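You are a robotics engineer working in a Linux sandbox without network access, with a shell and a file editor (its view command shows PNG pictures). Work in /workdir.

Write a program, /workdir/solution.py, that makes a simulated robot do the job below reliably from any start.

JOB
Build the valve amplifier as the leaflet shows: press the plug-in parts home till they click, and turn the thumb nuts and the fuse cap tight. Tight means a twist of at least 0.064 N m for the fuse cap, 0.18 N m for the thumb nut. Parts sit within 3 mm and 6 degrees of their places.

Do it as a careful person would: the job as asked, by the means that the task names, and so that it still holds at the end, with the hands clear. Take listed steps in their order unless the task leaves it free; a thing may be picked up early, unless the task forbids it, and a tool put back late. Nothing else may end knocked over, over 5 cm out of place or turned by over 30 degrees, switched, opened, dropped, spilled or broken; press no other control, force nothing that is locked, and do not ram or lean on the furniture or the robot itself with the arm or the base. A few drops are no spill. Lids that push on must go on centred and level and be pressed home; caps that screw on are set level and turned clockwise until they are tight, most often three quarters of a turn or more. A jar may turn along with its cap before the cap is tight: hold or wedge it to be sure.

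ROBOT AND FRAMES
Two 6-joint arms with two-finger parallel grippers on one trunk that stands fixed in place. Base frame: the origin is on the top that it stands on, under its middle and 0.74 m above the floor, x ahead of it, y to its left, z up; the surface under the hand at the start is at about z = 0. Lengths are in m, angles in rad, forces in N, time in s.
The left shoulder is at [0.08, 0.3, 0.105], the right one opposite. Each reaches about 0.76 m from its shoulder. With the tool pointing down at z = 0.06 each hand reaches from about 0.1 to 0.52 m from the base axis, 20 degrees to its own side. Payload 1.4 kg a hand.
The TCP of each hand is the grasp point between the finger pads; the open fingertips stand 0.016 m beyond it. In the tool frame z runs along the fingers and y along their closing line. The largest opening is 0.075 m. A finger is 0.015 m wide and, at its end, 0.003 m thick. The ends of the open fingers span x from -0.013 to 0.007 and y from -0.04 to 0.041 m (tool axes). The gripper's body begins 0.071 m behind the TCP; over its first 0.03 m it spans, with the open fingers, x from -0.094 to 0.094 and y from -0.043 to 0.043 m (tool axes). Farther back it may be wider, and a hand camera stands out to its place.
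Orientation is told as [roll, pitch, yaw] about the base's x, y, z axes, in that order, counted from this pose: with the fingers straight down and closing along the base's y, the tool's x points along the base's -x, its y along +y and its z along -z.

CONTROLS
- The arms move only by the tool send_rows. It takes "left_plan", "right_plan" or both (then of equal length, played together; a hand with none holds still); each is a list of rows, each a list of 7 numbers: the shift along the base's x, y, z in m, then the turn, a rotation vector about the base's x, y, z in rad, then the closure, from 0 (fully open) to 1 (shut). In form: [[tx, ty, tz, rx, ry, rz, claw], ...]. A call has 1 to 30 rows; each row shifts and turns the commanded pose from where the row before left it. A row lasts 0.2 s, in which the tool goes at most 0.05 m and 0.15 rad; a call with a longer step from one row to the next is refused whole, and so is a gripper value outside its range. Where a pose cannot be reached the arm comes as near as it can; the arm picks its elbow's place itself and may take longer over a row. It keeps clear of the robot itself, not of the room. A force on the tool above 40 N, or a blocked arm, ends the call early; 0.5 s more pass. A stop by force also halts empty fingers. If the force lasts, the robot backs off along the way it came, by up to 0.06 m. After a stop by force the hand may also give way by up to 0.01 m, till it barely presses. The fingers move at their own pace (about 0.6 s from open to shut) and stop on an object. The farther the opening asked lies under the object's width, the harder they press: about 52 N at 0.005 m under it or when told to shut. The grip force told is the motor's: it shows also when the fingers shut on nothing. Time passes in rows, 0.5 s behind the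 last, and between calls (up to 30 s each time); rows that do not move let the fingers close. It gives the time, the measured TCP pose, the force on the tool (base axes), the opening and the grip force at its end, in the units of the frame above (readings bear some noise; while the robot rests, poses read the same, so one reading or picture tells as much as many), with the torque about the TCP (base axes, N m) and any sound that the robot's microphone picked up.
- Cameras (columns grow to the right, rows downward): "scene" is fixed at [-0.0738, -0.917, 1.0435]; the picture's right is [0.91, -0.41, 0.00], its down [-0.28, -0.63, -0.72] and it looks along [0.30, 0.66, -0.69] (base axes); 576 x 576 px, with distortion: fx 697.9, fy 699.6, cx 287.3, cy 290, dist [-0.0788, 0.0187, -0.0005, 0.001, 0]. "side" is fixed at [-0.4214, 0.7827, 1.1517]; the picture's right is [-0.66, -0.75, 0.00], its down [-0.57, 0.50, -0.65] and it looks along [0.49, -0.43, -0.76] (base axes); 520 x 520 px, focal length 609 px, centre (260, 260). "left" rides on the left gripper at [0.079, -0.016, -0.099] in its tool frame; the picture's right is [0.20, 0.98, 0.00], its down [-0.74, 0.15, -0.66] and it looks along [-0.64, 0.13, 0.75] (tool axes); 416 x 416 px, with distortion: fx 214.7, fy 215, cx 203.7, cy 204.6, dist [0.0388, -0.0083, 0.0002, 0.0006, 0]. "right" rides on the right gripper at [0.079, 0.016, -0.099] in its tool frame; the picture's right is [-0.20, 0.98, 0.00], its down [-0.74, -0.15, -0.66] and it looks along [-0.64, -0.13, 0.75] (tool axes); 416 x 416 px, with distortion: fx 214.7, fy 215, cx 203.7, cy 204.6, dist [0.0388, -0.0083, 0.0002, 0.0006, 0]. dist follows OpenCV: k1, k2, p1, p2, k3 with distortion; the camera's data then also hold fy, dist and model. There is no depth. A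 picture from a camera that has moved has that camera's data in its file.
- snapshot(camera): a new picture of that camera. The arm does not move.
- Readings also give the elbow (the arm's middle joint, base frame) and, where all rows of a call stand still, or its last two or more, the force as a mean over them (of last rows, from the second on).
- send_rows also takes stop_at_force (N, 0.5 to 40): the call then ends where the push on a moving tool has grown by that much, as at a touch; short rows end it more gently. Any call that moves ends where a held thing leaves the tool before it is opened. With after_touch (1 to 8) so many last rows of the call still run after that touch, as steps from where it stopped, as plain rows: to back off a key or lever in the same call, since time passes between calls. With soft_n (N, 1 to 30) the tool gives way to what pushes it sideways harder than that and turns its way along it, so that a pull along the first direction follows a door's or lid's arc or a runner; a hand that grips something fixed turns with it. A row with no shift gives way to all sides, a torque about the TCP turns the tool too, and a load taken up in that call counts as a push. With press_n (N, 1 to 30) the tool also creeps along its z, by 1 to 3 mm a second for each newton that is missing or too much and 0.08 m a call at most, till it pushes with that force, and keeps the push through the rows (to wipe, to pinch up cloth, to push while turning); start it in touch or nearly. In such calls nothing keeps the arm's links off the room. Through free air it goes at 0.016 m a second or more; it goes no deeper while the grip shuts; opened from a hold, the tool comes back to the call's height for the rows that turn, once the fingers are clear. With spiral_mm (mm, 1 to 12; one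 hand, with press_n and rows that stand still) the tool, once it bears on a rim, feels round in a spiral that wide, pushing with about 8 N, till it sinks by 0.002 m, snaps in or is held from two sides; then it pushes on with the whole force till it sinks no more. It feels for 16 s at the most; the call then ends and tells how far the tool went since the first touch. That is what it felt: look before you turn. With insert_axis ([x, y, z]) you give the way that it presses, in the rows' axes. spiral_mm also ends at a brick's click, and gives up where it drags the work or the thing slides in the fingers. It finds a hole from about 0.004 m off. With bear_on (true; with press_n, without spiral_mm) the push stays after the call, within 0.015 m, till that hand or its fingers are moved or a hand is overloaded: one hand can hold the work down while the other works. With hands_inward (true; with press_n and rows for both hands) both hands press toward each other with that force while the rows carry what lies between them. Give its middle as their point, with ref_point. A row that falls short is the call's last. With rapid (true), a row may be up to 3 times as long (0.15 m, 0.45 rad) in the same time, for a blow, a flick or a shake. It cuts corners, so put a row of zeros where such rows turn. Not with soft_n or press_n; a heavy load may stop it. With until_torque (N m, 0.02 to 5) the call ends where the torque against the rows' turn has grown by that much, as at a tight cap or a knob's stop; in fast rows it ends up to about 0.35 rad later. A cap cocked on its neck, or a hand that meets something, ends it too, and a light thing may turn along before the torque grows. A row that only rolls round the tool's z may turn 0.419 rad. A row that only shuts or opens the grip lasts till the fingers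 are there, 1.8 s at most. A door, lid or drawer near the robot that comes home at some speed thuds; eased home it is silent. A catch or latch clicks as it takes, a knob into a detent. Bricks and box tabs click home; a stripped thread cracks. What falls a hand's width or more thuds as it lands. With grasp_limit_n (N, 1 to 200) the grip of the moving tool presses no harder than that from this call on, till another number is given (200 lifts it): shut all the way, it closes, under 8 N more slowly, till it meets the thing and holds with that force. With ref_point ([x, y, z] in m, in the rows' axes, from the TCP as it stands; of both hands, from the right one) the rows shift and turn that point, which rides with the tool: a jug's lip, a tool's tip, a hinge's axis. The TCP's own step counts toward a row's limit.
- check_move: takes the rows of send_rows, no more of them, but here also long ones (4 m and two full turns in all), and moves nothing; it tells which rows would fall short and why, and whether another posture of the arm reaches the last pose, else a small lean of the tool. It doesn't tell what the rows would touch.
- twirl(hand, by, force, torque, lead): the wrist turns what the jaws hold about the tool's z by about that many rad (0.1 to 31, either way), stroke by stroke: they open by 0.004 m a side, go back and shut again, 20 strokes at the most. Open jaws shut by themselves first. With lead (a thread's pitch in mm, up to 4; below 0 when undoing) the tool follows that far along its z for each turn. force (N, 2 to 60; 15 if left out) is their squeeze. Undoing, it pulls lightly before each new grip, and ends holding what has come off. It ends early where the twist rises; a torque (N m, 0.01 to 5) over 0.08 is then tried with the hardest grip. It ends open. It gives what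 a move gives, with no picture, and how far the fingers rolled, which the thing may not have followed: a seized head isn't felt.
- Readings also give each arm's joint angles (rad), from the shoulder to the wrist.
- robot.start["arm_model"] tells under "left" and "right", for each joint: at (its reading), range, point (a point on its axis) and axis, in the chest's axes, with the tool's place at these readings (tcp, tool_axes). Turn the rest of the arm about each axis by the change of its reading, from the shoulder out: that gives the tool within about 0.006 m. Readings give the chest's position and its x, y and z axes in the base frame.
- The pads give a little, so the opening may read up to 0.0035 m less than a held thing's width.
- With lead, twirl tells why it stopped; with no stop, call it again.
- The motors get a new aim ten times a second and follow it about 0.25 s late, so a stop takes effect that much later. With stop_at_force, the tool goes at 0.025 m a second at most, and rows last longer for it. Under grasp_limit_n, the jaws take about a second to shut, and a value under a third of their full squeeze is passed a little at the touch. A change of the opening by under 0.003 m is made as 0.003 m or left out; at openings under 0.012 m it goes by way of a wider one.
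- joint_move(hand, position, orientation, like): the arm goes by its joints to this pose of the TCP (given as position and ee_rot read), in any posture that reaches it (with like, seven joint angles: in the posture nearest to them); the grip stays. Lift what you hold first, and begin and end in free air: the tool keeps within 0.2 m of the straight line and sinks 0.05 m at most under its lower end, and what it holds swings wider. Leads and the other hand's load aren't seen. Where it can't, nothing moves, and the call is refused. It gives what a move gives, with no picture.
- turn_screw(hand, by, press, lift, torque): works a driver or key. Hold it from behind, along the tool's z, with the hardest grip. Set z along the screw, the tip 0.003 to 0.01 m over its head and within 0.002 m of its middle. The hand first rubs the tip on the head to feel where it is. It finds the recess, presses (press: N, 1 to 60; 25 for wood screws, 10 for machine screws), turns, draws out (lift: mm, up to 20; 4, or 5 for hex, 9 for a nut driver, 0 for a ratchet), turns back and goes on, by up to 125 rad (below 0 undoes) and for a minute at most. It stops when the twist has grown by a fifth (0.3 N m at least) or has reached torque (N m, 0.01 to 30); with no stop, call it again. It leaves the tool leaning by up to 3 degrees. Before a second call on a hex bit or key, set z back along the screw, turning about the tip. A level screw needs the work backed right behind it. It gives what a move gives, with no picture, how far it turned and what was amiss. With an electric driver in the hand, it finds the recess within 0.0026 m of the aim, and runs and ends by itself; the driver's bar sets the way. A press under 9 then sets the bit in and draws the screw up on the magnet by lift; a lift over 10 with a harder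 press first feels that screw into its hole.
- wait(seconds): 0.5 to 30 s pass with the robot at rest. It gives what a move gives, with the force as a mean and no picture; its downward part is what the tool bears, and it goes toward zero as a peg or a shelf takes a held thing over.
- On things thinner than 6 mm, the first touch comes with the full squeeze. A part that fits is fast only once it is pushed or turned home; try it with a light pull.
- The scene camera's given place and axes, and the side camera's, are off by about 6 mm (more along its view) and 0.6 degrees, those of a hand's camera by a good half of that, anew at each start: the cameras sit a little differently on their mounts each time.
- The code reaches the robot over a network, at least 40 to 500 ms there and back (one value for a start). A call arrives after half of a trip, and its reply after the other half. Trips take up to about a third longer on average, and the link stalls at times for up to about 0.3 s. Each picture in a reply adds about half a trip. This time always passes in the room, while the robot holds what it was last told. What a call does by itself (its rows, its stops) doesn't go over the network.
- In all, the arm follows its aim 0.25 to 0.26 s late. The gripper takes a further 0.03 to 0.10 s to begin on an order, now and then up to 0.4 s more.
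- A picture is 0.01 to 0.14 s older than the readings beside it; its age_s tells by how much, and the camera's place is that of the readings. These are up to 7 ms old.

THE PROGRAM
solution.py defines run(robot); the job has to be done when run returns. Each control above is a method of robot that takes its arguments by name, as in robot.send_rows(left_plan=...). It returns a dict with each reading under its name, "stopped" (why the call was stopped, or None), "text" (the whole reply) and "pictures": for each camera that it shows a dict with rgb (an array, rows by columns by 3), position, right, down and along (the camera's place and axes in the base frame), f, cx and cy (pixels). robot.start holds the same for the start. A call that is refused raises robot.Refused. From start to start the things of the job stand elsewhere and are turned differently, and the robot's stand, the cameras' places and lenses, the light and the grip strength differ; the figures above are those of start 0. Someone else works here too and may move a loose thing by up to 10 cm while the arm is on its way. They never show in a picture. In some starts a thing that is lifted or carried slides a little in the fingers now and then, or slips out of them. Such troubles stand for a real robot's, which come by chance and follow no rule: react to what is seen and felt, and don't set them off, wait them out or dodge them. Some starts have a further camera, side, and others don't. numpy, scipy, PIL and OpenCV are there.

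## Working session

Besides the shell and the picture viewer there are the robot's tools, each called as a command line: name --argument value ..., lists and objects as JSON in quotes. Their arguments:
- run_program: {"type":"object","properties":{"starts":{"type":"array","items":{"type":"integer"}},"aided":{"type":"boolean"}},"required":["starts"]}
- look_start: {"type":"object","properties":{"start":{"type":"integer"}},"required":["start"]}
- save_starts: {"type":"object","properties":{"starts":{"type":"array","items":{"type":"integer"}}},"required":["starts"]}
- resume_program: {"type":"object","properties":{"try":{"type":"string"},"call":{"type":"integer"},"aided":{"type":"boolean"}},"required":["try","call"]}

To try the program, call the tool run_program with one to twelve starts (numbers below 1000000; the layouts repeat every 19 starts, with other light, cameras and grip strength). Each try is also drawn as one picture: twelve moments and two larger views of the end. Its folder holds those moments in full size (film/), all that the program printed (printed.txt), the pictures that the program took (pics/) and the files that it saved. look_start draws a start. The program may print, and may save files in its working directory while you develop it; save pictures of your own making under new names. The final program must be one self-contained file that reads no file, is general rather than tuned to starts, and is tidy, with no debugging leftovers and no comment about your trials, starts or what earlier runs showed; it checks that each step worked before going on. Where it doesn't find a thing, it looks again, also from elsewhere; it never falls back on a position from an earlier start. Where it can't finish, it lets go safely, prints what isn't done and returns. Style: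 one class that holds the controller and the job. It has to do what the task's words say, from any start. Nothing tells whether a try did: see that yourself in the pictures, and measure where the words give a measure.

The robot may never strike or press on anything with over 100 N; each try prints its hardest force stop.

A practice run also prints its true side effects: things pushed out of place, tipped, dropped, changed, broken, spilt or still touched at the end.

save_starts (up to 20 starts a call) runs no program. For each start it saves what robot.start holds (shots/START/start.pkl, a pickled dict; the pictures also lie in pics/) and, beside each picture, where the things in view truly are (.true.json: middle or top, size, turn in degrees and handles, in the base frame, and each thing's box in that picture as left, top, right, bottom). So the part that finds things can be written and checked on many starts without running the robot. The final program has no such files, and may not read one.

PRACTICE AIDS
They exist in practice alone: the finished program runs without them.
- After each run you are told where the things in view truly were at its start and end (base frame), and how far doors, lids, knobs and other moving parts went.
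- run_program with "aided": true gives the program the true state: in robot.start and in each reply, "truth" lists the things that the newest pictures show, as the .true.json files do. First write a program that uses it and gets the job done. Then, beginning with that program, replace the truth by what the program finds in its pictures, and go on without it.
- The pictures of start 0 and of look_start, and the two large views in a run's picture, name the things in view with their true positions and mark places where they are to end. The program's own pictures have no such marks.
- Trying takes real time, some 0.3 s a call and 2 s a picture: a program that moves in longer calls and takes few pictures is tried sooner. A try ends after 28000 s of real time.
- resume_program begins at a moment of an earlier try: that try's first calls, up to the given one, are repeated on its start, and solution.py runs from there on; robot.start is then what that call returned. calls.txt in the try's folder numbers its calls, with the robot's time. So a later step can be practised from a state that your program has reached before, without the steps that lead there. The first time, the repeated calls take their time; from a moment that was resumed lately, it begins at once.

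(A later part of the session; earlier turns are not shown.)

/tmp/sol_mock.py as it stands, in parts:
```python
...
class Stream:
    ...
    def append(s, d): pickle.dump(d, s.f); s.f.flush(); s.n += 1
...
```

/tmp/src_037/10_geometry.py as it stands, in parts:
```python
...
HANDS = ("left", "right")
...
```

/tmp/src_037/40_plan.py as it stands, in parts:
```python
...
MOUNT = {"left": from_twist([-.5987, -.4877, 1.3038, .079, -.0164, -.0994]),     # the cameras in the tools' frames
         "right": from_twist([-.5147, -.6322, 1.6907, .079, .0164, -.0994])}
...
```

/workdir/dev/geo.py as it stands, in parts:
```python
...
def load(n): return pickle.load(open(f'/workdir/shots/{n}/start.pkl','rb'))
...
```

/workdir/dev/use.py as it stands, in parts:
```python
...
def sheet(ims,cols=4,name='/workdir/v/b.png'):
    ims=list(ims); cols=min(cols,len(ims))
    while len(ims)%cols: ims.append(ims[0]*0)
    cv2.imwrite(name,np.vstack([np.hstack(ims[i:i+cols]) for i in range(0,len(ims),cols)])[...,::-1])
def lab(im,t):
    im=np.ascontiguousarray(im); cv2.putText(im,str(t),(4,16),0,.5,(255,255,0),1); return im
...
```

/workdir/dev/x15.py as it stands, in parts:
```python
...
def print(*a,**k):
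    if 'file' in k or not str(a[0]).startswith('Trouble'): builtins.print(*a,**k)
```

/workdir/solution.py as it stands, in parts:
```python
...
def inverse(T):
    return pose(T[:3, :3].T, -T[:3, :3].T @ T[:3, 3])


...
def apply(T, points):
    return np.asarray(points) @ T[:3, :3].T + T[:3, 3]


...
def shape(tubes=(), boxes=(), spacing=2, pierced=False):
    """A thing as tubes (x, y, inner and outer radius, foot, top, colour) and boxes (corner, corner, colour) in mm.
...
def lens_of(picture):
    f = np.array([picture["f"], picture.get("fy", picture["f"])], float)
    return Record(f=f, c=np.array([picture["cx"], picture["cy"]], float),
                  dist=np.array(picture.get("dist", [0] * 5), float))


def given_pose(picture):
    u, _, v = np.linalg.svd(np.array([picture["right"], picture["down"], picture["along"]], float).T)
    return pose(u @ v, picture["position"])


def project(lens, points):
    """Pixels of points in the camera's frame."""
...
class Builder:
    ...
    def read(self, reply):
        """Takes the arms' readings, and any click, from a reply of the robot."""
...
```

run_program --starts '[135,136,137,138,139,140,141,142,143,144,145,146]' --aided false

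```text
start 135: the program ran to its end; ended at 2770 s after 1506 calls; force stops 0; side effects: none; picture: runs/037_start135/film.png
truly, at the start (base frame, m): amplifier chassis middle [0.29, 0.162, 0.055], turned -94.0 degrees; ceramic fuse middle [0.32, 0.38, 0.024], turned -90.0 degrees; output transformer middle [0.495, -0.015, 0.021], turned 68.0 degrees; output transformer middle [0.453, -0.222, 0.021], turned -156.0 degrees; valve guard middle [0.331, -0.339, 0.017], turned 5.0 degrees; rectifier valve middle [0.191, 0.574, 0.015], turned -101.0 degrees; fuse cap middle [0.201, -0.165, 0.012], turned -54.0 degrees; input valve middle [0.235, 0.484, 0.011], turned -172.0 degrees; output valve middle [0.52, 0.429, 0.011], turned 162.0 degrees; screening can middle [0.384, 0.633, 0.013], turned 170.0 degrees; capacitor middle [0.286, 0.586, 0.018], turned -96.0 degrees; fluted knob middle [0.15, -0.067, 0.01], turned -16.0 degrees; thumb nut middle [0.131, -0.018, 0.007], turned -22.0 degrees; thumb nut middle [0.141, -0.175, 0.007], turned -22.0 degrees; input valve middle [0.465, 0.205, 0.011], turned 15.0 degrees; output valve middle [0.588, 0.532, 0.011], turned -66.0 degrees
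truly, at the end (base frame, m): amplifier chassis middle [0.29, 0.162, 0.055], turned -94.0 degrees; output transformer middle [0.373, 0.274, 0.073], turned 94.0 degrees; output transformer middle [0.357, 0.04, 0.073], turned 14.0 degrees; valve guard middle [0.246, 0.165, 0.09], turned 86.0 degrees; rectifier valve middle [0.302, 0.161, 0.095], turned -129.0 degrees; fuse cap middle [0.31, 0.296, 0.076], turned -1.0 degrees; input valve middle [0.243, 0.136, 0.08], turned 180.0 degrees; output valve middle [0.239, 0.077, 0.092], turned 65.0 degrees; screening can middle [0.243, 0.136, 0.084], turned -86.0 degrees; capacitor middle [0.298, 0.099, 0.078], turned 36.0 degrees; fluted knob middle [0.194, 0.11, 0.062], turned -178.0 degrees; thumb nut middle [0.357, 0.039, 0.101], turned 1.0 degrees; thumb nut middle [0.372, 0.275, 0.101], turned -8.0 degrees; input valve middle [0.246, 0.193, 0.08], turned -134.0 degrees; output valve middle [0.25, 0.252, 0.092], turned 165.0 degrees; screening can middle [0.246, 0.193, 0.084], turned -112.0 degrees
Trouble: something is in the way of the left hand.
Trouble: the right hand has no room at the guard's place.

start 136: the program ran to its end; ended at 3001 s after 1530 calls; force stops 0; side effects: none; picture: runs/037_start136/film.png
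truly, at the start (base frame, m): amplifier chassis middle [0.32, 0.13, 0.055], turned -90.0 degrees; ceramic fuse middle [0.32, 0.38, 0.024], turned -90.0 degrees; output transformer middle [0.491, 0.035, 0.021], turned -49.0 degrees; output transformer middle [0.47, -0.142, 0.021], turned 35.0 degrees; valve guard middle [0.325, -0.316, 0.017], turned -3.0 degrees; rectifier valve middle [0.523, 0.443, 0.015], turned -117.0 degrees; fuse cap middle [0.129, -0.122, 0.012], turned 62.0 degrees; input valve middle [0.187, 0.402, 0.011], turned -147.0 degrees; output valve middle [0.613, 0.517, 0.011], turned 26.0 degrees; screening can middle [0.17, 0.209, 0.013], turned -102.0 degrees; capacitor middle [0.503, 0.318, 0.018], turned -151.0 degrees; fluted knob middle [0.473, 0.126, 0.01], turned 165.0 degrees; thumb nut middle [0.379, -0.114, 0.007], turned -104.0 degrees; thumb nut middle [0.464, -0.41, 0.007], turned -21.0 degrees; input valve middle [0.417, 0.326, 0.011], turned 122.0 degrees; output valve middle [0.248, 0.53, 0.011], turned 64.0 degrees
truly, at the end (base frame, m): amplifier chassis middle [0.32, 0.13, 0.055], turned -90.0 degrees; output transformer middle [0.395, 0.012, 0.073], turned -79.0 degrees; output transformer middle [0.395, 0.248, 0.073], turned 45.0 degrees; valve guard middle [0.276, 0.131, 0.09], turned 90.0 degrees; rectifier valve middle [0.332, 0.13, 0.095], turned -120.0 degrees; fuse cap middle [0.332, 0.265, 0.076], turned -112.0 degrees; input valve middle [0.275, 0.101, 0.08], turned -135.0 degrees; output valve middle [0.275, 0.218, 0.092], turned 113.0 degrees; screening can middle [0.275, 0.159, 0.084], turned -145.0 degrees; capacitor middle [0.332, 0.192, 0.078], turned -171.0 degrees; fluted knob middle [0.228, 0.188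, 0.062], turned -33.0 degrees; thumb nut middle [0.395, 0.248, 0.101], turned 139.0 degrees; thumb nut middle [0.275, -0.015, 0.1], turned 32.0 degrees; input valve middle [0.275, 0.159, 0.08], turned -95.0 degrees; output valve middle [0.275, 0.042, 0.092], turned 54.0 degrees; screening can middle [0.275, 0.101, 0.084], turned -102.0 degrees
Trouble: the transformer is not where it was.

start 137: the program ran to its end; ended at 3280 s after 1699 calls; force stops 0; side effects: none; picture: runs/037_start137/film.png
truly, at the start (base frame, m): amplifier chassis middle [0.32, 0.23, 0.055], turned -90.0 degrees; output transformer middle [0.312, -0.102, 0.021], turned -147.0 degrees; output transformer middle [0.526, -0.104, 0.021], turned -49.0 degrees; valve guard middle [0.297, -0.209, 0.017], turned -2.0 degrees; rectifier valve middle [0.495, 0.344, 0.015], turned 78.0 degrees; fuse cap middle [0.187, -0.276, 0.012], turned -5.0 degrees; input valve middle [0.208, 0.549, 0.011], turned -102.0 degrees; output valve middle [0.131, 0.452, 0.011], turned 80.0 degrees; screening can middle [0.22, 0.465, 0.013], turned -123.0 degrees; capacitor middle [0.547, 0.575, 0.018], turned -4.0 degrees; fluted knob middle [0.395, -0.101, 0.01], turned 27.0 degrees; thumb nut middle [0.103, -0.141, 0.007], turned -170.0 degrees; thumb nut middle [0.458, -0.017, 0.007], turned -127.0 degrees; input valve middle [0.162, 0.267, 0.011], turned -46.0 degrees; output valve middle [0.137, 0.382, 0.011], turned 50.0 degrees; screening can middle [0.156, 0.641, 0.013], turned -177.0 degrees
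truly, at the end (base frame, m): amplifier chassis middle [0.32, 0.23, 0.055], turned -90.0 degrees; output transformer middle [0.395, 0.112, 0.073], turned -130.0 degrees; output transformer middle [0.395, 0.347, 0.073], turned -44.0 degrees; valve guard middle [0.275, 0.231, 0.09], turned -90.0 degrees; rectifier valve middle [0.332, 0.23, 0.095], turned 62.0 degrees; fuse cap middle [0.332, 0.365, 0.076], turned -4.0 degrees; input valve middle [0.275, 0.259, 0.08], turned 41.0 degrees; output valve middle [0.275, 0.142, 0.092], turned -104.0 degrees; screening can middle [0.275, 0.259, 0.084], turned -98.0 degrees; capacitor middle [0.332, 0.292, 0.078], turned -33.0 degrees; fluted knob middle [0.228, 0.288, 0.062], turned 56.0 degrees; thumb nut middle [0.275, 0.085, 0.1], turned -177.0 degrees; thumb nut middle [0.275, 0.375, 0.1], turned -84.0 degrees; input valve middle [0.275, 0.201, 0.08], turned -39.0 degrees; output valve middle [0.275, 0.318, 0.092], turned -152.0 degrees; screening can middle [0.275, 0.201, 0.084], turned 57.0 degrees
Trouble: the nut does not go into its place.
Trouble: the output valve is not where it was.
Trouble: the can is not where it was.

start 138: the program ran to its end; ended at 2960 s after 1440 calls; force stops 0; side effects: none; picture: runs/037_start138/film.png
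truly, at the start (base frame, m): amplifier chassis middle [0.328, -0.287, 0.055], turned -91.0 degrees; output transformer middle [0.435, -0.553, 0.021], turned 167.0 degrees; output transformer middle [0.588, -0.588, 0.021], turned 84.0 degrees; valve guard middle [0.363, -0.699, 0.017], turned -4.0 degrees; rectifier valve middle [0.191, 0.167, 0.015], turned -71.0 degrees; fuse cap middle [0.397, -0.486, 0.012], turned -144.0 degrees; input valve middle [0.183, 0.008, 0.011], turned -96.0 degrees; output valve middle [0.072, -0.125, 0.011], turned 143.0 degrees; screening can middle [0.469, 0.077, 0.013], turned -70.0 degrees; capacitor middle [0.568, 0.089, 0.018], turned -55.0 degrees; fluted knob middle [0.512, -0.442, 0.01], turned -170.0 degrees; thumb nut middle [0.37, -0.599, 0.007], turned -7.0 degrees; thumb nut middle [0.121, -0.48, 0.007], turned 160.0 degrees; input valve middle [0.223, 0.056, 0.011], turned -96.0 degrees; output valve middle [0.489, -0.269, 0.011], turned 2.0 degrees; screening can middle [0.48, 0.183, 0.013], turned 101.0 degrees
truly, at the end (base frame, m): amplifier chassis middle [0.328, -0.287, 0.055], turned -91.0 degrees; output transformer middle [0.401, -0.406, 0.073], turned -177.0 degrees; output transformer middle [0.407, -0.17, 0.073], turned -140.0 degrees; valve guard middle [0.283, -0.286, 0.09], turned 89.0 degrees; rectifier valve middle [0.34, -0.287, 0.095], turned 107.0 degrees; fuse cap middle [0.344, -0.152, 0.076], turned -151.0 degrees; input valve middle [0.284, -0.257, 0.08], turned 37.0 degrees; output valve middle [0.281, -0.374, 0.092], turned -26.0 degrees; screening can middle [0.283, -0.315, 0.084], turned 107.0 degrees; capacitor middle [0.339, -0.349, 0.078], turned 30.0 degrees; fluted knob middle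 [0.235, -0.343, 0.062], turned -45.0 degrees; thumb nut middle [0.406, -0.17, 0.101], turned 38.0 degrees; thumb nut middle [0.401, -0.406, 0.101], turned -114.0 degrees; input valve middle [0.283, -0.315, 0.08], turned 140.0 degrees; output valve middle [0.285, -0.198, 0.092], turned 22.0 degrees; screening can middle [0.284, -0.257, 0.084], turned 124.0 degrees

start 139: the program ran to its end; ended at 2880 s after 1375 calls; force stops 0; side effects: none; picture: runs/037_start139/film.png
truly, at the start (base frame, m): amplifier chassis middle [0.32, -0.17, 0.055], turned -90.0 degrees; output transformer middle [0.412, -0.41, 0.021], turned -72.0 degrees; output transformer middle [0.603, -0.467, 0.021], turned -4.0 degrees; valve guard middle [0.406, -0.603, 0.017], turned -7.0 degrees; rectifier valve middle [0.543, 0.209, 0.015], turned 98.0 degrees; fuse cap middle [0.102, -0.445, 0.012], turned 92.0 degrees; input valve middle [0.491, -0.04, 0.011], turned 75.0 degrees; output valve middle [0.41, 0.032, 0.011], turned -41.0 degrees; screening can middle [0.469, 0.155, 0.013], turned -177.0 degrees; capacitor middle [0.287, 0.287, 0.018], turned 158.0 degrees; fluted knob middle [0.143, -0.399, 0.01], turned -134.0 degrees; thumb nut middle [0.517, -0.229, 0.007], turned -9.0 degrees; thumb nut middle [0.205, -0.626, 0.007], turned -10.0 degrees; input valve middle [0.113, -0.056, 0.011], turned -100.0 degrees; output valve middle [0.181, 0.086, 0.011], turned -107.0 degrees; screening can middle [0.504, 0.056, 0.013], turned -99.0 degrees
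truly, at the end (base frame, m): amplifier chassis middle [0.32, -0.17, 0.055], turned -90.0 degrees; output transformer middle [0.395, -0.288, 0.073], turned 27.0 degrees; output transformer middle [0.395, -0.051, 0.073], turned 32.0 degrees; valve guard middle [0.275, -0.171, 0.09], turned 90.0 degrees; rectifier valve middle [0.332, -0.17, 0.095], turned 116.0 degrees; fuse cap middle [0.332, -0.035, 0.076], turned -129.0 degrees; input valve middle [0.275, -0.141, 0.08], turned 64.0 degrees; output valve middle [0.275, -0.082, 0.092], turned 33.0 degrees; screening can middle [0.275, -0.199, 0.084], turned 114.0 degrees; capacitor middle [0.332, -0.108, 0.078], turned -104.0 degrees; fluted knob middle [0.228, -0.228, 0.062], turned 104.0 degrees; thumb nut middle [0.395, -0.052, 0.101], turned -52.0 degrees; thumb nut middle [0.275, -0.315, 0.1], turned -41.0 degrees; input valve middle [0.275, -0.199, 0.08], turned 29.0 degrees; output valve middle [0.275, -0.258, 0.092], turned 7.0 degrees; screening can middle [0.275, -0.141, 0.084], turned 125.0 degrees

start 140: the program ran to its end; ended at 2808 s after 1535 calls; force stops 0; side effects: none; picture: runs/037_start140/film.png
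truly, at the start (base frame, m): amplifier chassis middle [0.299, -0.259, 0.055], turned -93.0 degrees; ceramic fuse middle [0.32, -0.022, 0.024], turned -89.0 degrees; output transformer middle [0.136, -0.602, 0.021], turned -179.0 degrees; output transformer middle [0.489, -0.608, 0.021], turned 8.0 degrees; valve guard middle [0.342, -0.699, 0.017], turned 4.0 degrees; rectifier valve middle [0.259, -0.024, 0.015], turned -116.0 degrees; fuse cap middle [0.3, -0.494, 0.012], turned -34.0 degrees; input valve middle [0.207, 0.173, 0.011], turned 5.0 degrees; screening can middle [0.489, 0.093, 0.013], turned -27.0 degrees; capacitor middle [0.348, 0.229, 0.018], turned 93.0 degrees; fluted knob middle [0.111, -0.468, 0.01], turned -7.0 degrees; thumb nut middle [0.532, -0.427, 0.007], turned 146.0 degrees; thumb nut middle [0.478, -0.436, 0.007], turned -81.0 degrees; input valve middle [0.478, -0.204, 0.011], turned -104.0 degrees; output valve middle [0.59, 0.099, 0.011], turned -28.0 degrees; screening can middle [0.496, 0.183, 0.013], turned 30.0 degrees
truly, at the end (base frame, m): amplifier chassis middle [0.299, -0.259, 0.055], turned -93.0 degrees; output transformer middle [0.368, -0.38, 0.073], turned 166.0 degrees; output transformer middle [0.38, -0.145, 0.073], turned 63.0 degrees; valve guard middle [0.254, -0.257, 0.09], turned -93.0 degrees; rectifier valve middle [0.311, -0.26, 0.095], turned 134.0 degrees; fuse cap middle [0.318, -0.125, 0.076], turned 112.0 degrees; input valve middle [0.253, -0.286, 0.08], turned -43.0 degrees; output valve middle [0.25, -0.345, 0.092], turned -11.0 degrees; screening can middle [0.253, -0.286, 0.084], turned 103.0 degrees; capacitor middle [0.308, -0.322, 0.078], turned 40.0 degrees; fluted knob middle [0.205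, -0.313, 0.062], turned 43.0 degrees; thumb nut middle [0.38, -0.145, 0.101], turned 130.0 degrees; thumb nut middle [0.368, -0.381, 0.101], turned -58.0 degrees; input valve middle [0.256, -0.228, 0.08], turned 65.0 degrees; output valve middle [0.259, -0.169, 0.092], turned 8.0 degrees; screening can middle [0.256, -0.228, 0.084], turned 121.0 degrees
Trouble: the rectifier does not go into its place.
Trouble: something is in the way of the right hand.

start 141: the program ran to its end; ended at 2781 s after 1506 calls; force stops 4, the hardest at 44 N; side effects: none; picture: runs/037_start141/film.png
truly, at the start (base frame, m): amplifier chassis middle [0.333, 0.228, 0.055], turned -85.0 degrees; ceramic fuse middle [0.336, 0.464, 0.024], turned -92.0 degrees; output transformer middle [0.481, -0.009, 0.021], turned -79.0 degrees; output transformer middle [0.42, -0.315, 0.021], turned 134.0 degrees; valve guard middle [0.283, -0.212, 0.017], turned 9.0 degrees; rectifier valve middle [0.166, 0.303, 0.015], turned 89.0 degrees; fuse cap middle [0.327, 0.011, 0.012], turned 108.0 degrees; input valve middle [0.47, 0.584, 0.011], turned -168.0 degrees; output valve middle [0.137, 0.533, 0.011], turned -139.0 degrees; screening can middle [0.518, 0.47, 0.013], turned -20.0 degrees; capacitor middle [0.258, 0.718, 0.018], turned -74.0 degrees; fluted knob middle [0.154, 0.036, 0.01], turned -64.0 degrees; thumb nut middle [0.35, -0.111, 0.007], turned 47.0 degrees; thumb nut middle [0.084, -0.012, 0.007], turned 44.0 degrees; input valve middle [0.176, 0.639, 0.011], turned -110.0 degrees; output valve middle [0.655, 0.5, 0.011], turned 166.0 degrees
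truly, at the end (base frame, m): amplifier chassis middle [0.333, 0.228, 0.055], turned -85.0 degrees; output transformer middle [0.418, 0.116, 0.073], turned -60.0 degrees; output transformer middle [0.399, 0.352, 0.073], turned -40.0 degrees; valve guard middle [0.289, 0.226, 0.09], turned 95.0 degrees; rectifier valve middle [0.345, 0.229, 0.095], turned -112.0 degrees; fuse cap middle [0.335, 0.364, 0.076], turned 1.0 degrees; input valve middle [0.286, 0.254, 0.08], turned -136.0 degrees; output valve middle [0.295, 0.137, 0.092], turned -169.0 degrees; screening can middle [0.291, 0.196, 0.084], turned -106.0 degrees; capacitor middle [0.35, 0.168, 0.078], turned 146.0 degrees; fluted knob middle [0.237, 0.279, 0.062], turned -26.0 degrees; thumb nut middle [0.277, 0.369, 0.1], turned 92.0 degrees; thumb nut middle [0.3, 0.08, 0.1], turned -152.0 degrees; input valve middle [0.291, 0.196, 0.08], turned -161.0 degrees; output valve middle [0.281, 0.313, 0.092], turned -149.0 degrees; screening can middle [0.286, 0.254, 0.084], turned 67.0 degrees
Trouble: the capacitor has slid in the left hand.

start 142: the program ran to its end; ended at 3776 s after 1698 calls; force stops 0; side effects: none; picture: runs/037_start142/film.png
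truly, at the start (base frame, m): amplifier chassis middle [0.32, 0.23, 0.055], turned -90.0 degrees; output transformer middle [0.316, -0.311, 0.021], turned -125.0 degrees; output transformer middle [0.492, 0.146, 0.021], turned 162.0 degrees; valve guard middle [0.449, -0.23, 0.017], turned -1.0 degrees; rectifier valve middle [0.439, 0.447, 0.015], turned 113.0 degrees; fuse cap middle [0.251, -0.057, 0.012], turned 23.0 degrees; input valve middle [0.227, 0.492, 0.011], turned -71.0 degrees; output valve middle [0.522, 0.357, 0.011], turned -137.0 degrees; screening can middle [0.203, 0.568, 0.013], turned 93.0 degrees; capacitor middle [0.504, 0.447, 0.018], turned 15.0 degrees; fluted knob middle [0.076, -0.052, 0.01], turned -92.0 degrees; thumb nut middle [0.548, -0.063, 0.007], turned 13.0 degrees; thumb nut middle [0.044, 0.066, 0.007], turned -172.0 degrees; input valve middle [0.132, 0.454, 0.011], turned 42.0 degrees; output valve middle [0.151, 0.352, 0.011], turned -8.0 degrees; screening can middle [0.195, 0.664, 0.013], turned 130.0 degrees
truly, at the end (base frame, m): amplifier chassis middle [0.32, 0.23, 0.055], turned -90.0 degrees; output transformer middle [0.396, 0.348, 0.073], turned -59.0 degrees; output transformer middle [0.395, 0.112, 0.073], turned 143.0 degrees; valve guard middle [0.275, 0.231, 0.091], turned 90.0 degrees; rectifier valve middle [0.332, 0.23, 0.095], turned -92.0 degrees; fuse cap middle [0.332, 0.365, 0.076], turned 69.0 degrees; input valve middle [0.275, 0.201, 0.08], turned -83.0 degrees; output valve middle [0.275, 0.318, 0.092], turned -176.0 degrees; screening can middle [0.275, 0.259, 0.084], turned -117.0 degrees; capacitor middle [0.332, 0.292, 0.078], turned 15.0 degrees; fluted knob middle [0.228, 0.288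, 0.062], turned 121.0 degrees; thumb nut middle [0.275, 0.375, 0.1], turned 103.0 degrees; thumb nut middle [0.395, 0.348, 0.101], turned -47.0 degrees; input valve middle [0.275, 0.259, 0.08], turned -165.0 degrees; output valve middle [0.275, 0.142, 0.092], turned -176.0 degrees; screening can middle [0.275, 0.201, 0.084], turned 71.0 degrees
Trouble: the guard does not go into its place.

start 143: the program ran to its end; ended at 3040 s after 1620 calls; force stops 0; side effects: none; picture: runs/037_start143/film.png
truly, at the start (base frame, m): amplifier chassis middle [0.373, 0.24, 0.055], turned -179.0 degrees; ceramic fuse middle [0.366, 0.437, 0.024], turned -80.0 degrees; output transformer middle [0.374, 0.058, 0.021], turned 72.0 degrees; output transformer middle [0.471, -0.052, 0.021], turned -125.0 degrees; valve guard middle [0.337, -0.215, 0.017], turned -3.0 degrees; rectifier valve middle [0.28, 0.559, 0.015], turned 163.0 degrees; fuse cap middle [0.257, 0.007, 0.012], turned 103.0 degrees; input valve middle [0.058, 0.638, 0.011], turned -47.0 degrees; output valve middle [0.255, 0.63, 0.011], turned 174.0 degrees; screening can middle [0.348, 0.687, 0.013], turned 81.0 degrees; capacitor middle [0.514, 0.589, 0.018], turned 55.0 degrees; fluted knob middle [0.36, -0.135, 0.01], turned -139.0 degrees; thumb nut middle [0.161, 0.223, 0.007], turned 59.0 degrees; thumb nut middle [0.356, -0.019, 0.007], turned 105.0 degrees; input valve middle [0.201, 0.461, 0.011], turned 159.0 degrees; output valve middle [0.152, 0.357, 0.011], turned -157.0 degrees
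truly, at the end (base frame, m): amplifier chassis middle [0.373, 0.24, 0.055], turned -179.0 degrees; output transformer middle [0.256, 0.163, 0.073], turned 5.0 degrees; output transformer middle [0.493, 0.167, 0.073], turned 129.0 degrees; valve guard middle [0.373, 0.285, 0.09], turned -179.0 degrees; rectifier valve middle [0.373, 0.228, 0.095], turned -88.0 degrees; fuse cap middle [0.508, 0.23, 0.076], turned 95.0 degrees; input valve middle [0.343, 0.285, 0.08], turned -89.0 degrees; output valve middle [0.46, 0.286, 0.092], turned 174.0 degrees; screening can middle [0.343, 0.285, 0.084], turned -71.0 degrees; capacitor middle [0.311, 0.227, 0.078], turned -156.0 degrees; fluted knob middle [0.43, 0.333, 0.062], turned -99.0 degrees; thumb nut middle [0.227, 0.283, 0.1], turned 130.0 degrees; thumb nut middle [0.492, 0.167, 0.101], turned 78.0 degrees; input valve middle [0.401, 0.285, 0.08], turned -92.0 degrees; output valve middle [0.284, 0.284, 0.092], turned -159.0 degrees; screening can middle [0.401, 0.285, 0.084], turned -96.0 degrees
Trouble: the rectifier slipped out of the right hand.

start 144: the program ran to its end; ended at 2970 s after 1378 calls; force stops 0; side effects: none; picture: runs/037_start144/film.png
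truly, at the start (base frame, m): amplifier chassis middle [0.32, -0.17, 0.055], turned -90.0 degrees; output transformer middle [0.495, -0.313, 0.021], turned -116.0 degrees; output transformer middle [0.498, -0.471, 0.021], turned 79.0 degrees; valve guard middle [0.362, -0.61, 0.017], turned 0.0 degrees; rectifier valve middle [0.575, 0.074, 0.015], turned -117.0 degrees; fuse cap middle [0.163, -0.339, 0.012], turned -119.0 degrees; input valve middle [0.142, 0.279, 0.011], turned -14.0 degrees; output valve middle [0.476, 0.159, 0.011], turned -135.0 degrees; screening can middle [0.124, 0.024, 0.013], turned 107.0 degrees; capacitor middle [0.567, 0.144, 0.018], turned 153.0 degrees; fluted knob middle [0.355, -0.383, 0.01], turned -49.0 degrees; thumb nut middle [0.481, -0.098, 0.007], turned 152.0 degrees; thumb nut middle [0.284, -0.426, 0.007], turned 130.0 degrees; input valve middle [0.141, -0.086, 0.011], turned 93.0 degrees; output valve middle [0.475, 0.296, 0.011], turned 180.0 degrees; screening can middle [0.394, 0.267, 0.013], turned -53.0 degrees
truly, at the end (base frame, m): amplifier chassis middle [0.32, -0.17, 0.055], turned -90.0 degrees; output transformer middle [0.395, -0.288, 0.073], turned -90.0 degrees; output transformer middle [0.396, -0.052, 0.073], turned 119.0 degrees; valve guard middle [0.275, -0.171, 0.09], turned 90.0 degrees; rectifier valve middle [0.332, -0.17, 0.095], turned -29.0 degrees; fuse cap middle [0.332, -0.035, 0.076], turned -130.0 degrees; input valve middle [0.275, -0.141, 0.08], turned 77.0 degrees; output valve middle [0.275, -0.082, 0.092], turned 45.0 degrees; screening can middle [0.275, -0.199, 0.084], turned 114.0 degrees; capacitor middle [0.332, -0.108, 0.078], turned -126.0 degrees; fluted knob middle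 [0.228, -0.112, 0.062], turned 106.0 degrees; thumb nut middle [0.275, -0.315, 0.1], turned -154.0 degrees; thumb nut middle [0.395, -0.052, 0.101], turned 159.0 degrees; input valve middle [0.275, -0.199, 0.08], turned -39.0 degrees; output valve middle [0.275, -0.258, 0.092], turned 12.0 degrees; screening can middle [0.275, -0.141, 0.084], turned 120.0 degrees

start 145: the program ran to its end; ended at 3150 s after 1618 calls; force stops 0; side effects: none; picture: runs/037_start145/film.png
truly, at the start (base frame, m): amplifier chassis middle [0.325, 0.156, 0.055], turned -171.0 degrees; ceramic fuse middle [0.326, 0.37, 0.024], turned -96.0 degrees; output transformer middle [0.416, -0.124, 0.021], turned -58.0 degrees; output transformer middle [0.301, -0.165, 0.021], turned -135.0 degrees; valve guard middle [0.382, -0.292, 0.017], turned 4.0 degrees; rectifier valve middle [0.038, 0.444, 0.015], turned 72.0 degrees; fuse cap middle [0.226, -0.045, 0.012], turned -122.0 degrees; input valve middle [0.494, 0.348, 0.011], turned 131.0 degrees; output valve middle [0.25, 0.456, 0.011], turned 1.0 degrees; screening can middle [0.177, 0.416, 0.013], turned -80.0 degrees; capacitor middle [0.557, 0.5, 0.018], turned 68.0 degrees; fluted knob middle [0.211, -0.206, 0.01], turned -158.0 degrees; thumb nut middle [0.458, -0.036, 0.007], turned -87.0 degrees; thumb nut middle [0.117, -0.185, 0.007], turned 30.0 degrees; input valve middle [0.056, 0.5, 0.011], turned 144.0 degrees; output valve middle [0.387, 0.625, 0.011], turned 53.0 degrees
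truly, at the end (base frame, m): amplifier chassis middle [0.325, 0.156, 0.055], turned -171.0 degrees; output transformer middle [0.22, 0.064, 0.073], turned 11.0 degrees; output transformer middle [0.454, 0.1, 0.073], turned 134.0 degrees; valve guard middle [0.319, 0.201, 0.09], turned -171.0 degrees; rectifier valve middle [0.327, 0.144, 0.095], turned -150.0 degrees; fuse cap middle [0.46, 0.165, 0.076], turned -157.0 degrees; input valve middle [0.289, 0.196, 0.08], turned -166.0 degrees; output valve middle [0.405, 0.214, 0.092], turned 1.0 degrees; screening can middle [0.347, 0.205, 0.084], turned -52.0 degrees; capacitor middle [0.388, 0.154, 0.078], turned -13.0 degrees; fluted knob middle [0.253, 0.238, 0.062], turned -112.0 degrees; thumb nut middle [0.175, 0.178, 0.1], turned 144.0 degrees; thumb nut middle [0.461, 0.223, 0.1], turned 79.0 degrees; input valve middle [0.347, 0.205, 0.08], turned -97.0 degrees; output valve middle [0.231, 0.187, 0.092], turned 147.0 degrees; screening can middle [0.289, 0.196, 0.084], turned 29.0 degrees
Trouble: the output valve is not where it was.

start 146: the program ran to its end; ended at 2828 s after 1424 calls; force stops 0; side effects: none; picture: runs/037_start146/film.png
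truly, at the start (base frame, m): amplifier chassis middle [0.32, -0.17, 0.055], turned -90.0 degrees; output transformer middle [0.37, -0.403, 0.021], turned -117.0 degrees; output transformer middle [0.516, -0.449, 0.021], turned -100.0 degrees; valve guard middle [0.383, -0.638, 0.017], turned -14.0 degrees; rectifier valve middle [0.509, -0.124, 0.015], turned 78.0 degrees; fuse cap middle [0.5, -0.295, 0.012], turned -66.0 degrees; input valve middle [0.533, 0.283, 0.011], turned 173.0 degrees; output valve middle [0.468, 0.088, 0.011], turned -41.0 degrees; screening can middle [0.167, 0.245, 0.013], turned -46.0 degrees; capacitor middle [0.514, -0.019, 0.018], turned 131.0 degrees; fluted knob middle [0.394, -0.481, 0.01], turned -105.0 degrees; thumb nut middle [0.518, -0.213, 0.007], turned -61.0 degrees; thumb nut middle [0.152, -0.55, 0.007], turned -13.0 degrees; input valve middle [0.472, 0.22, 0.011], turned -33.0 degrees; output valve middle [0.105, 0.143, 0.011], turned 107.0 degrees; screening can middle [0.236, 0.045, 0.013], turned -72.0 degrees
truly, at the end (base frame, m): amplifier chassis middle [0.32, -0.17, 0.055], turned -90.0 degrees; output transformer middle [0.396, -0.289, 0.073], turned 138.0 degrees; output transformer middle [0.395, -0.052, 0.073], turned 98.0 degrees; valve guard middle [0.275, -0.171, 0.09], turned 90.0 degrees; rectifier valve middle [0.332, -0.17, 0.095], turned 119.0 degrees; fuse cap middle [0.332, -0.035, 0.076], turned 165.0 degrees; input valve middle [0.275, -0.141, 0.08], turned 42.0 degrees; output valve middle [0.275, -0.082, 0.092], turned -17.0 degrees; screening can middle [0.275, -0.141, 0.084], turned 118.0 degrees; capacitor middle [0.332, -0.232, 0.078], turned 36.0 degrees; fluted knob middle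 [0.228, -0.228, 0.062], turned 25.0 degrees; thumb nut middle [0.395, -0.052, 0.101], turned -103.0 degrees; thumb nut middle [0.395, -0.288, 0.101], turned 87.0 degrees; input valve middle [0.275, -0.199, 0.08], turned -40.0 degrees; output valve middle [0.275, -0.258, 0.092], turned -169.0 degrees; screening can middle [0.275, -0.199, 0.084], turned 113.0 degrees
Trouble: the right arm was stopped: stopped in row 4 (right hand): the held thing left the tool; the commanded pose is now the measured one.
Trouble: the can has slid in the left hand.
```

```bash
cd /workdir && cmp solution.py runs/037_start146/solution.py && echo identical && ls runs/037_start135 runs/037_start135/film | tr '\n' ' ' && cat > dev/n31.py <<'E'
exec(open('/workdir/dev/use.py').read())
from PIL import Image
C={135:(.29,.162),136:(.32,.13),137:(.32,.23),138:(.328,-.287),139:(.32,-.17),140:(.299,-.259),141:(.333,.228),142:(.32,.23),143:(.373,.24),144:(.32,-.17),145:(.325,.156),146:(.32,-.17)}
ims=[]
for s,c in C.items():
    d=f'/workdir/runs/037_start{s}'; im=np.array(Image.open(sorted(glob.glob(d+'/film/11_*'))[0]).convert('RGB'))
    j=json.load(open(sorted(glob.glob(d+'/pics/*scene.json'))[0])); j=j.get('camera',j) if 'position' not in j else j
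    p=project(lens_of(j),apply(inverse(given_pose(j)),np.array([*c,.07])))*im.shape[0]/576; half=95*im.shape[0]/576; k=500/2/half
    M=np.array([[k,0,250-k*p[0]],[0,k,250-k*p[1]]]); ims.append(lab(cv2.warpAffine((255*(im/255.)**.7).astype(np.uint8),M,(500,500),flags=cv2.INTER_CUBIC),s))
print(im.shape); sheet(ims[:6],3,'/workdir/v/b.png'); sheet(ims[6:],3,'/workdir/v/c.png')
E
python3 dev/n31.py
```

```text
identical
runs/037_start135: calls.txt film film.png pics printed.txt solution.py  runs/037_start135/film: 00_0s.png 01_45s.png 02_134s.png 03_230s.png 04_444s.png 05_690s.png 06_950s.png 07_1172s.png 08_1603s.png 09_1976s.png 10_2569s.png 11_2770s.png (400, 640, 3)
```

View /workdir/runs/037_start135/film/11_2770s.png

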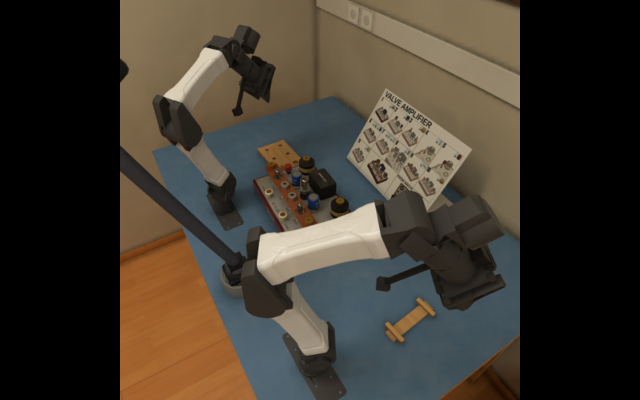

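```bash
cd /workdir && sed -i "s/\.convert('RGB'))$/.convert('RGB'))[:,120:520]/" dev/n31.py && python3 dev/n31.py
```

```text
(400, 400, 3)
```

View /workdir/v/b.png

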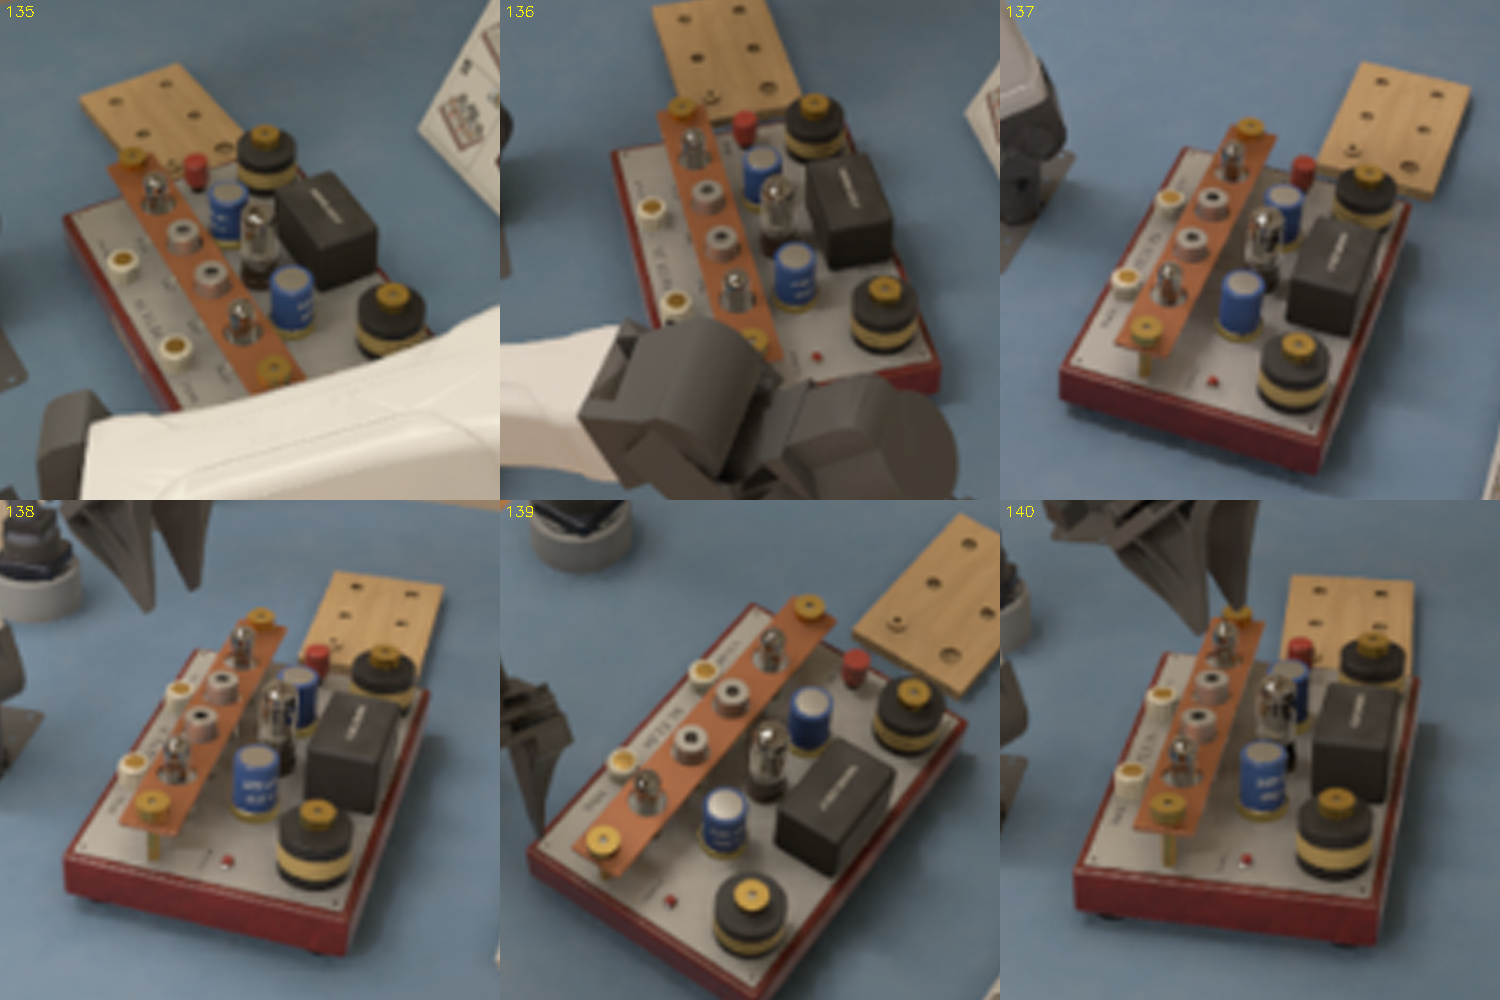

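View /workdir/v/c.png

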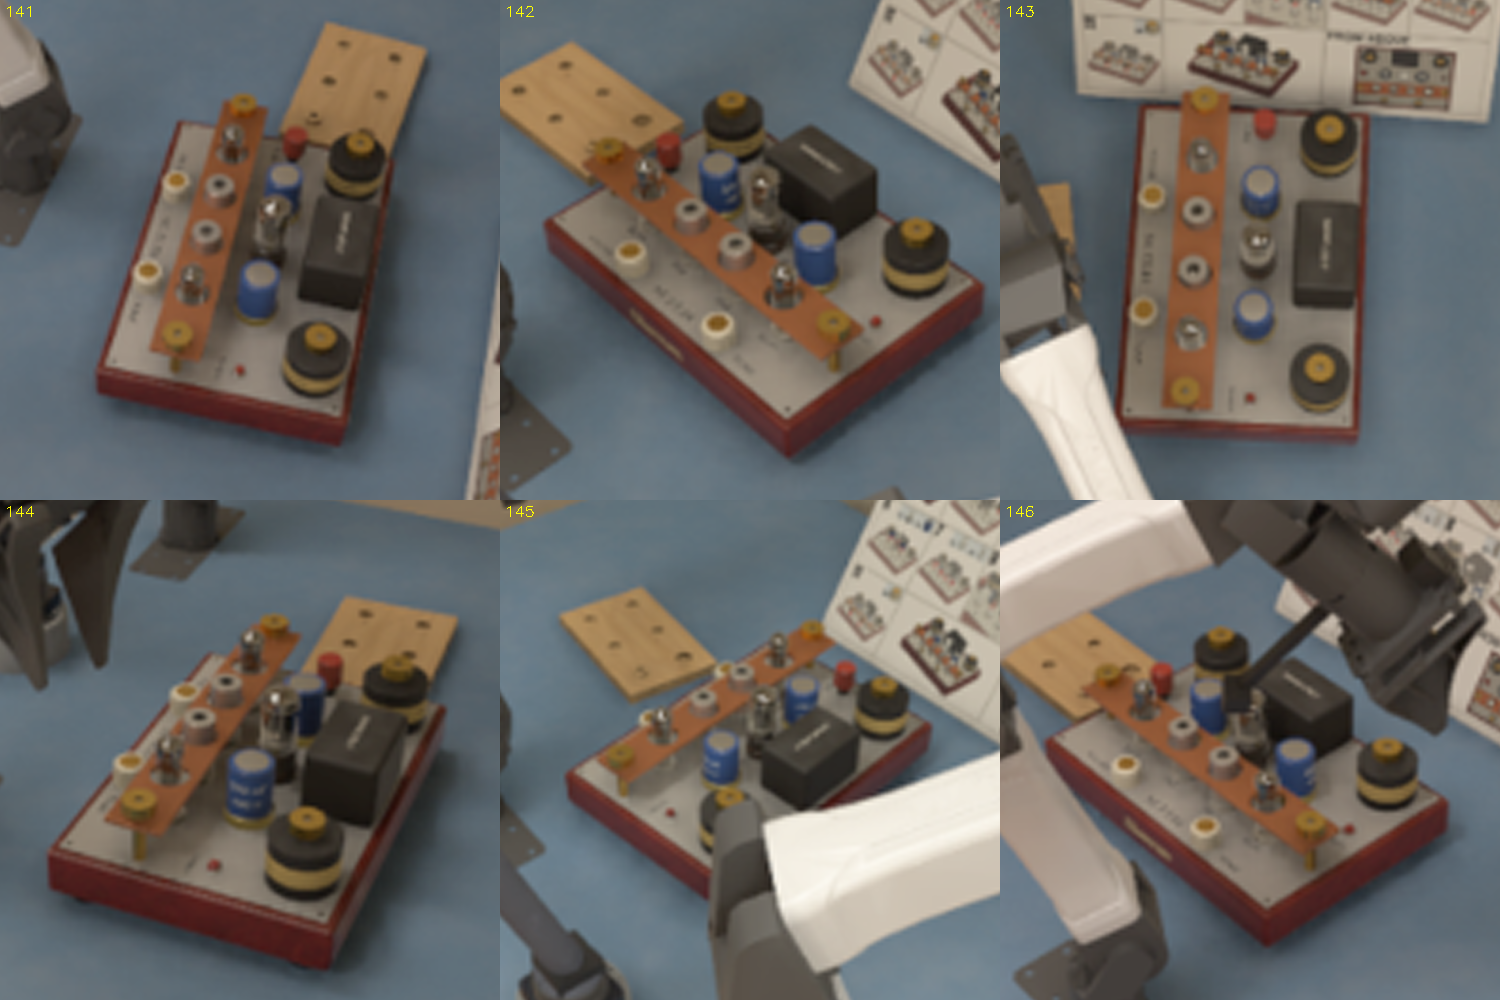

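```bash
cd /workdir && cat > dev/n32.py <<'E'
exec(open('/workdir/dev/use.py').read())
from PIL import Image
C={135:(.31,.296),136:(.332,.265),137:(.332,.365),138:(.344,-.152),139:(.332,-.035),140:(.318,-.125),141:(.335,.364),142:(.332,.365),143:(.508,.23),144:(.332,-.035),145:(.46,.165),146:(.332,-.035)}
ims=[]
for s,c in C.items():
    d=f'/workdir/runs/037_start{s}'; P=np.array([*c,.08]); got=[]
    for f in sorted(glob.glob(d+'/pics/*.json'),key=lambda f:int(f.split('/')[-1].split('_')[0])):
        h=f.split('_')[-1][:-5]
        if h not in HANDS: continue
        j=json.load(open(f)); tool=given_pose(j)@inverse(MOUNT[h]); q=apply(tool,.024*Z)
        if np.linalg.norm(q[:2]-P[:2])<.035 and q[2]<.125: got.append((f,j))
    f,j=got[-3]; im=np.array(Image.open(f[:-4]+'png').convert('RGB')); h=f.split('_')[-1][:-5]
    p=project(lens_of(j),apply(inverse(MOUNT[h]),.03*Z)); k=300/100
    M=np.array([[k,0,150-k*p[0]],[0,k,150-k*p[1]]]); ims.append(lab(cv2.warpAffine((255*(im/255.)**.7).astype(np.uint8),M,(300,300),flags=cv2.INTER_CUBIC),'%d %s of %d'%(s,f.split('/')[-1][:-5],len(got))))
sheet(ims,4)
E
python3 dev/n32.py; grep -v "^[0-9]* [0-9.]* s [a-z_]*$" runs/037_start141/calls.txt | head; cat runs/037_start141/printed.txt
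```

```text
Trouble: the capacitor has slid in the left hand.
```

View /workdir/v/b.png

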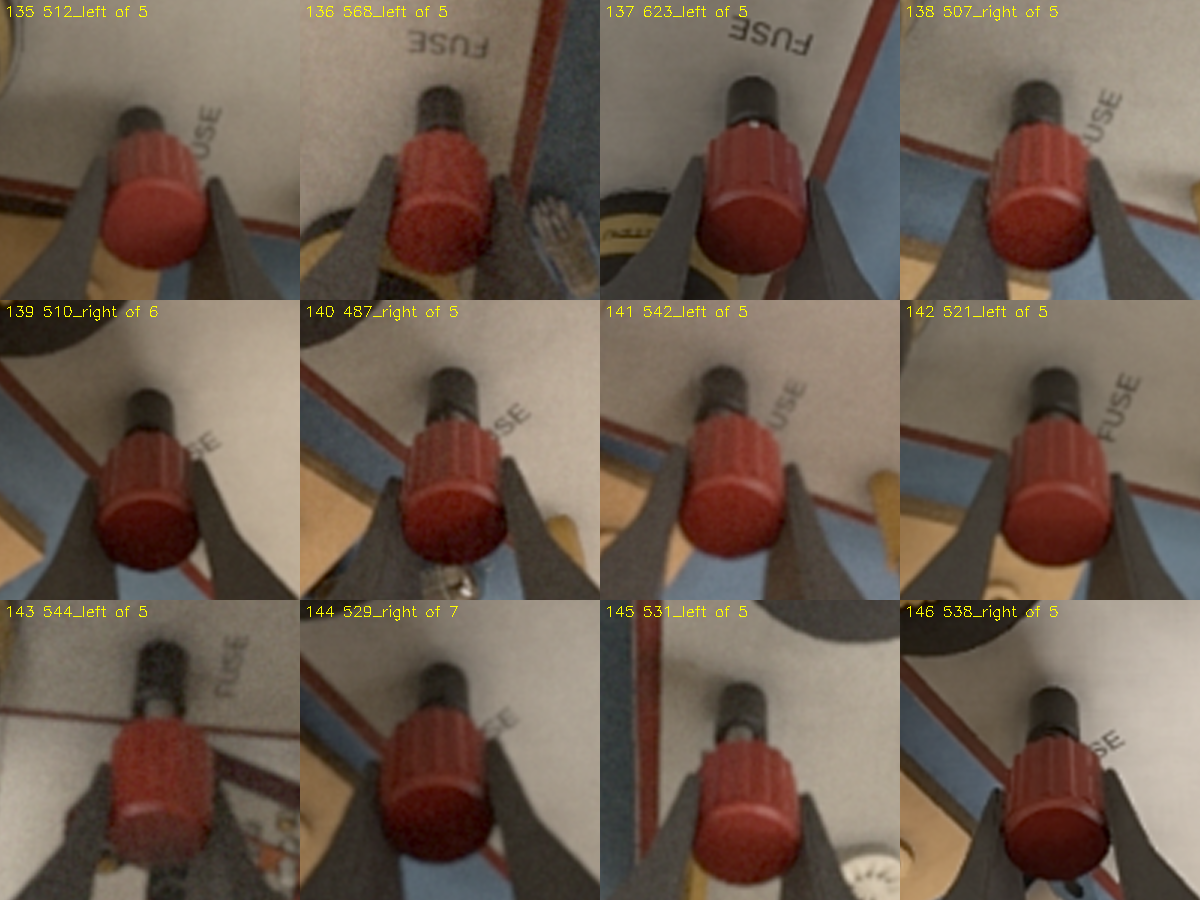

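```bash
cd /workdir && cat > dev/n33.py <<'E'
exec(open('/workdir/dev/use.py').read())
from PIL import Image
C={135:(.31,.296),136:(.332,.265),137:(.332,.365),138:(.344,-.152),139:(.332,-.035),140:(.318,-.125),141:(.335,.364),142:(.332,.365),143:(.508,.23),144:(.332,-.035),145:(.46,.165),146:(.332,-.035)}
ims=[]; num=lambda f:int(f.split('/')[-1].split('_')[0])
def cut(f,p,half,t):
    im=np.array(Image.open(f).convert('RGB')); im=im[:,120:520] if 'film' in f else im; k=100/half
    return lab(cv2.warpAffine((255*(im/255.)**.7).astype(np.uint8),np.array([[k,0,100-k*p[0]],[0,k,100-k*p[1]]]),(200,200),flags=cv2.INTER_CUBIC),t)
for s,c in C.items():
    d=f'/workdir/runs/037_start{s}'; P=np.array([*c,.078]); got=[]; F=sorted(glob.glob(d+'/pics/*.json'),key=num)
    for f in F:
        h=f.split('_')[-1][:-5]
        if h in HANDS:
            j=json.load(open(f)); q=apply(given_pose(j)@inverse(MOUNT[h]),.024*Z)
            if np.linalg.norm(q[:2]-P[:2])<.035 and q[2]<.125: got.append((f,j,h))
    f,j,h=got[-4]; ims.append(cut(f[:-4]+'png',project(lens_of(j),apply(inverse(MOUNT[h]),.04*Z)),40,'%d before'%s))
    n0,n1=num(got[-4][0]),num(got[-3][0]); best=None
    for f in F:
        if n0<num(f)<n1:
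            j=json.load(open(f)); L=apply(inverse(given_pose(j)),P); p=project(lens_of(j),L)
            if L[2]>.03 and 5<p[0]<411 and 5<p[1]<280: best=cut(f[:-4]+'png',p,max(30,7/L[2]),'after')
    T={int(l.split()[0]):float(l.split()[1]) for l in open(d+'/calls.txt')}
    for f in sorted(glob.glob(d+'/film/*')):
        t=int(f.split('_')[-1][:-5])
        if T[n0]+15<t<T[n1] and best is None:
            j=json.load(open(sorted(glob.glob(d+'/pics/*scene.json'))[0])); best=cut(f,project(lens_of(j),apply(inverse(given_pose(j)),P))*400/576,20,'film')
    ims.append(best if best is not None else ims[-1]*0)
sheet(ims,6)
E
python3 dev/n33.py
```

```text
(no output)
```

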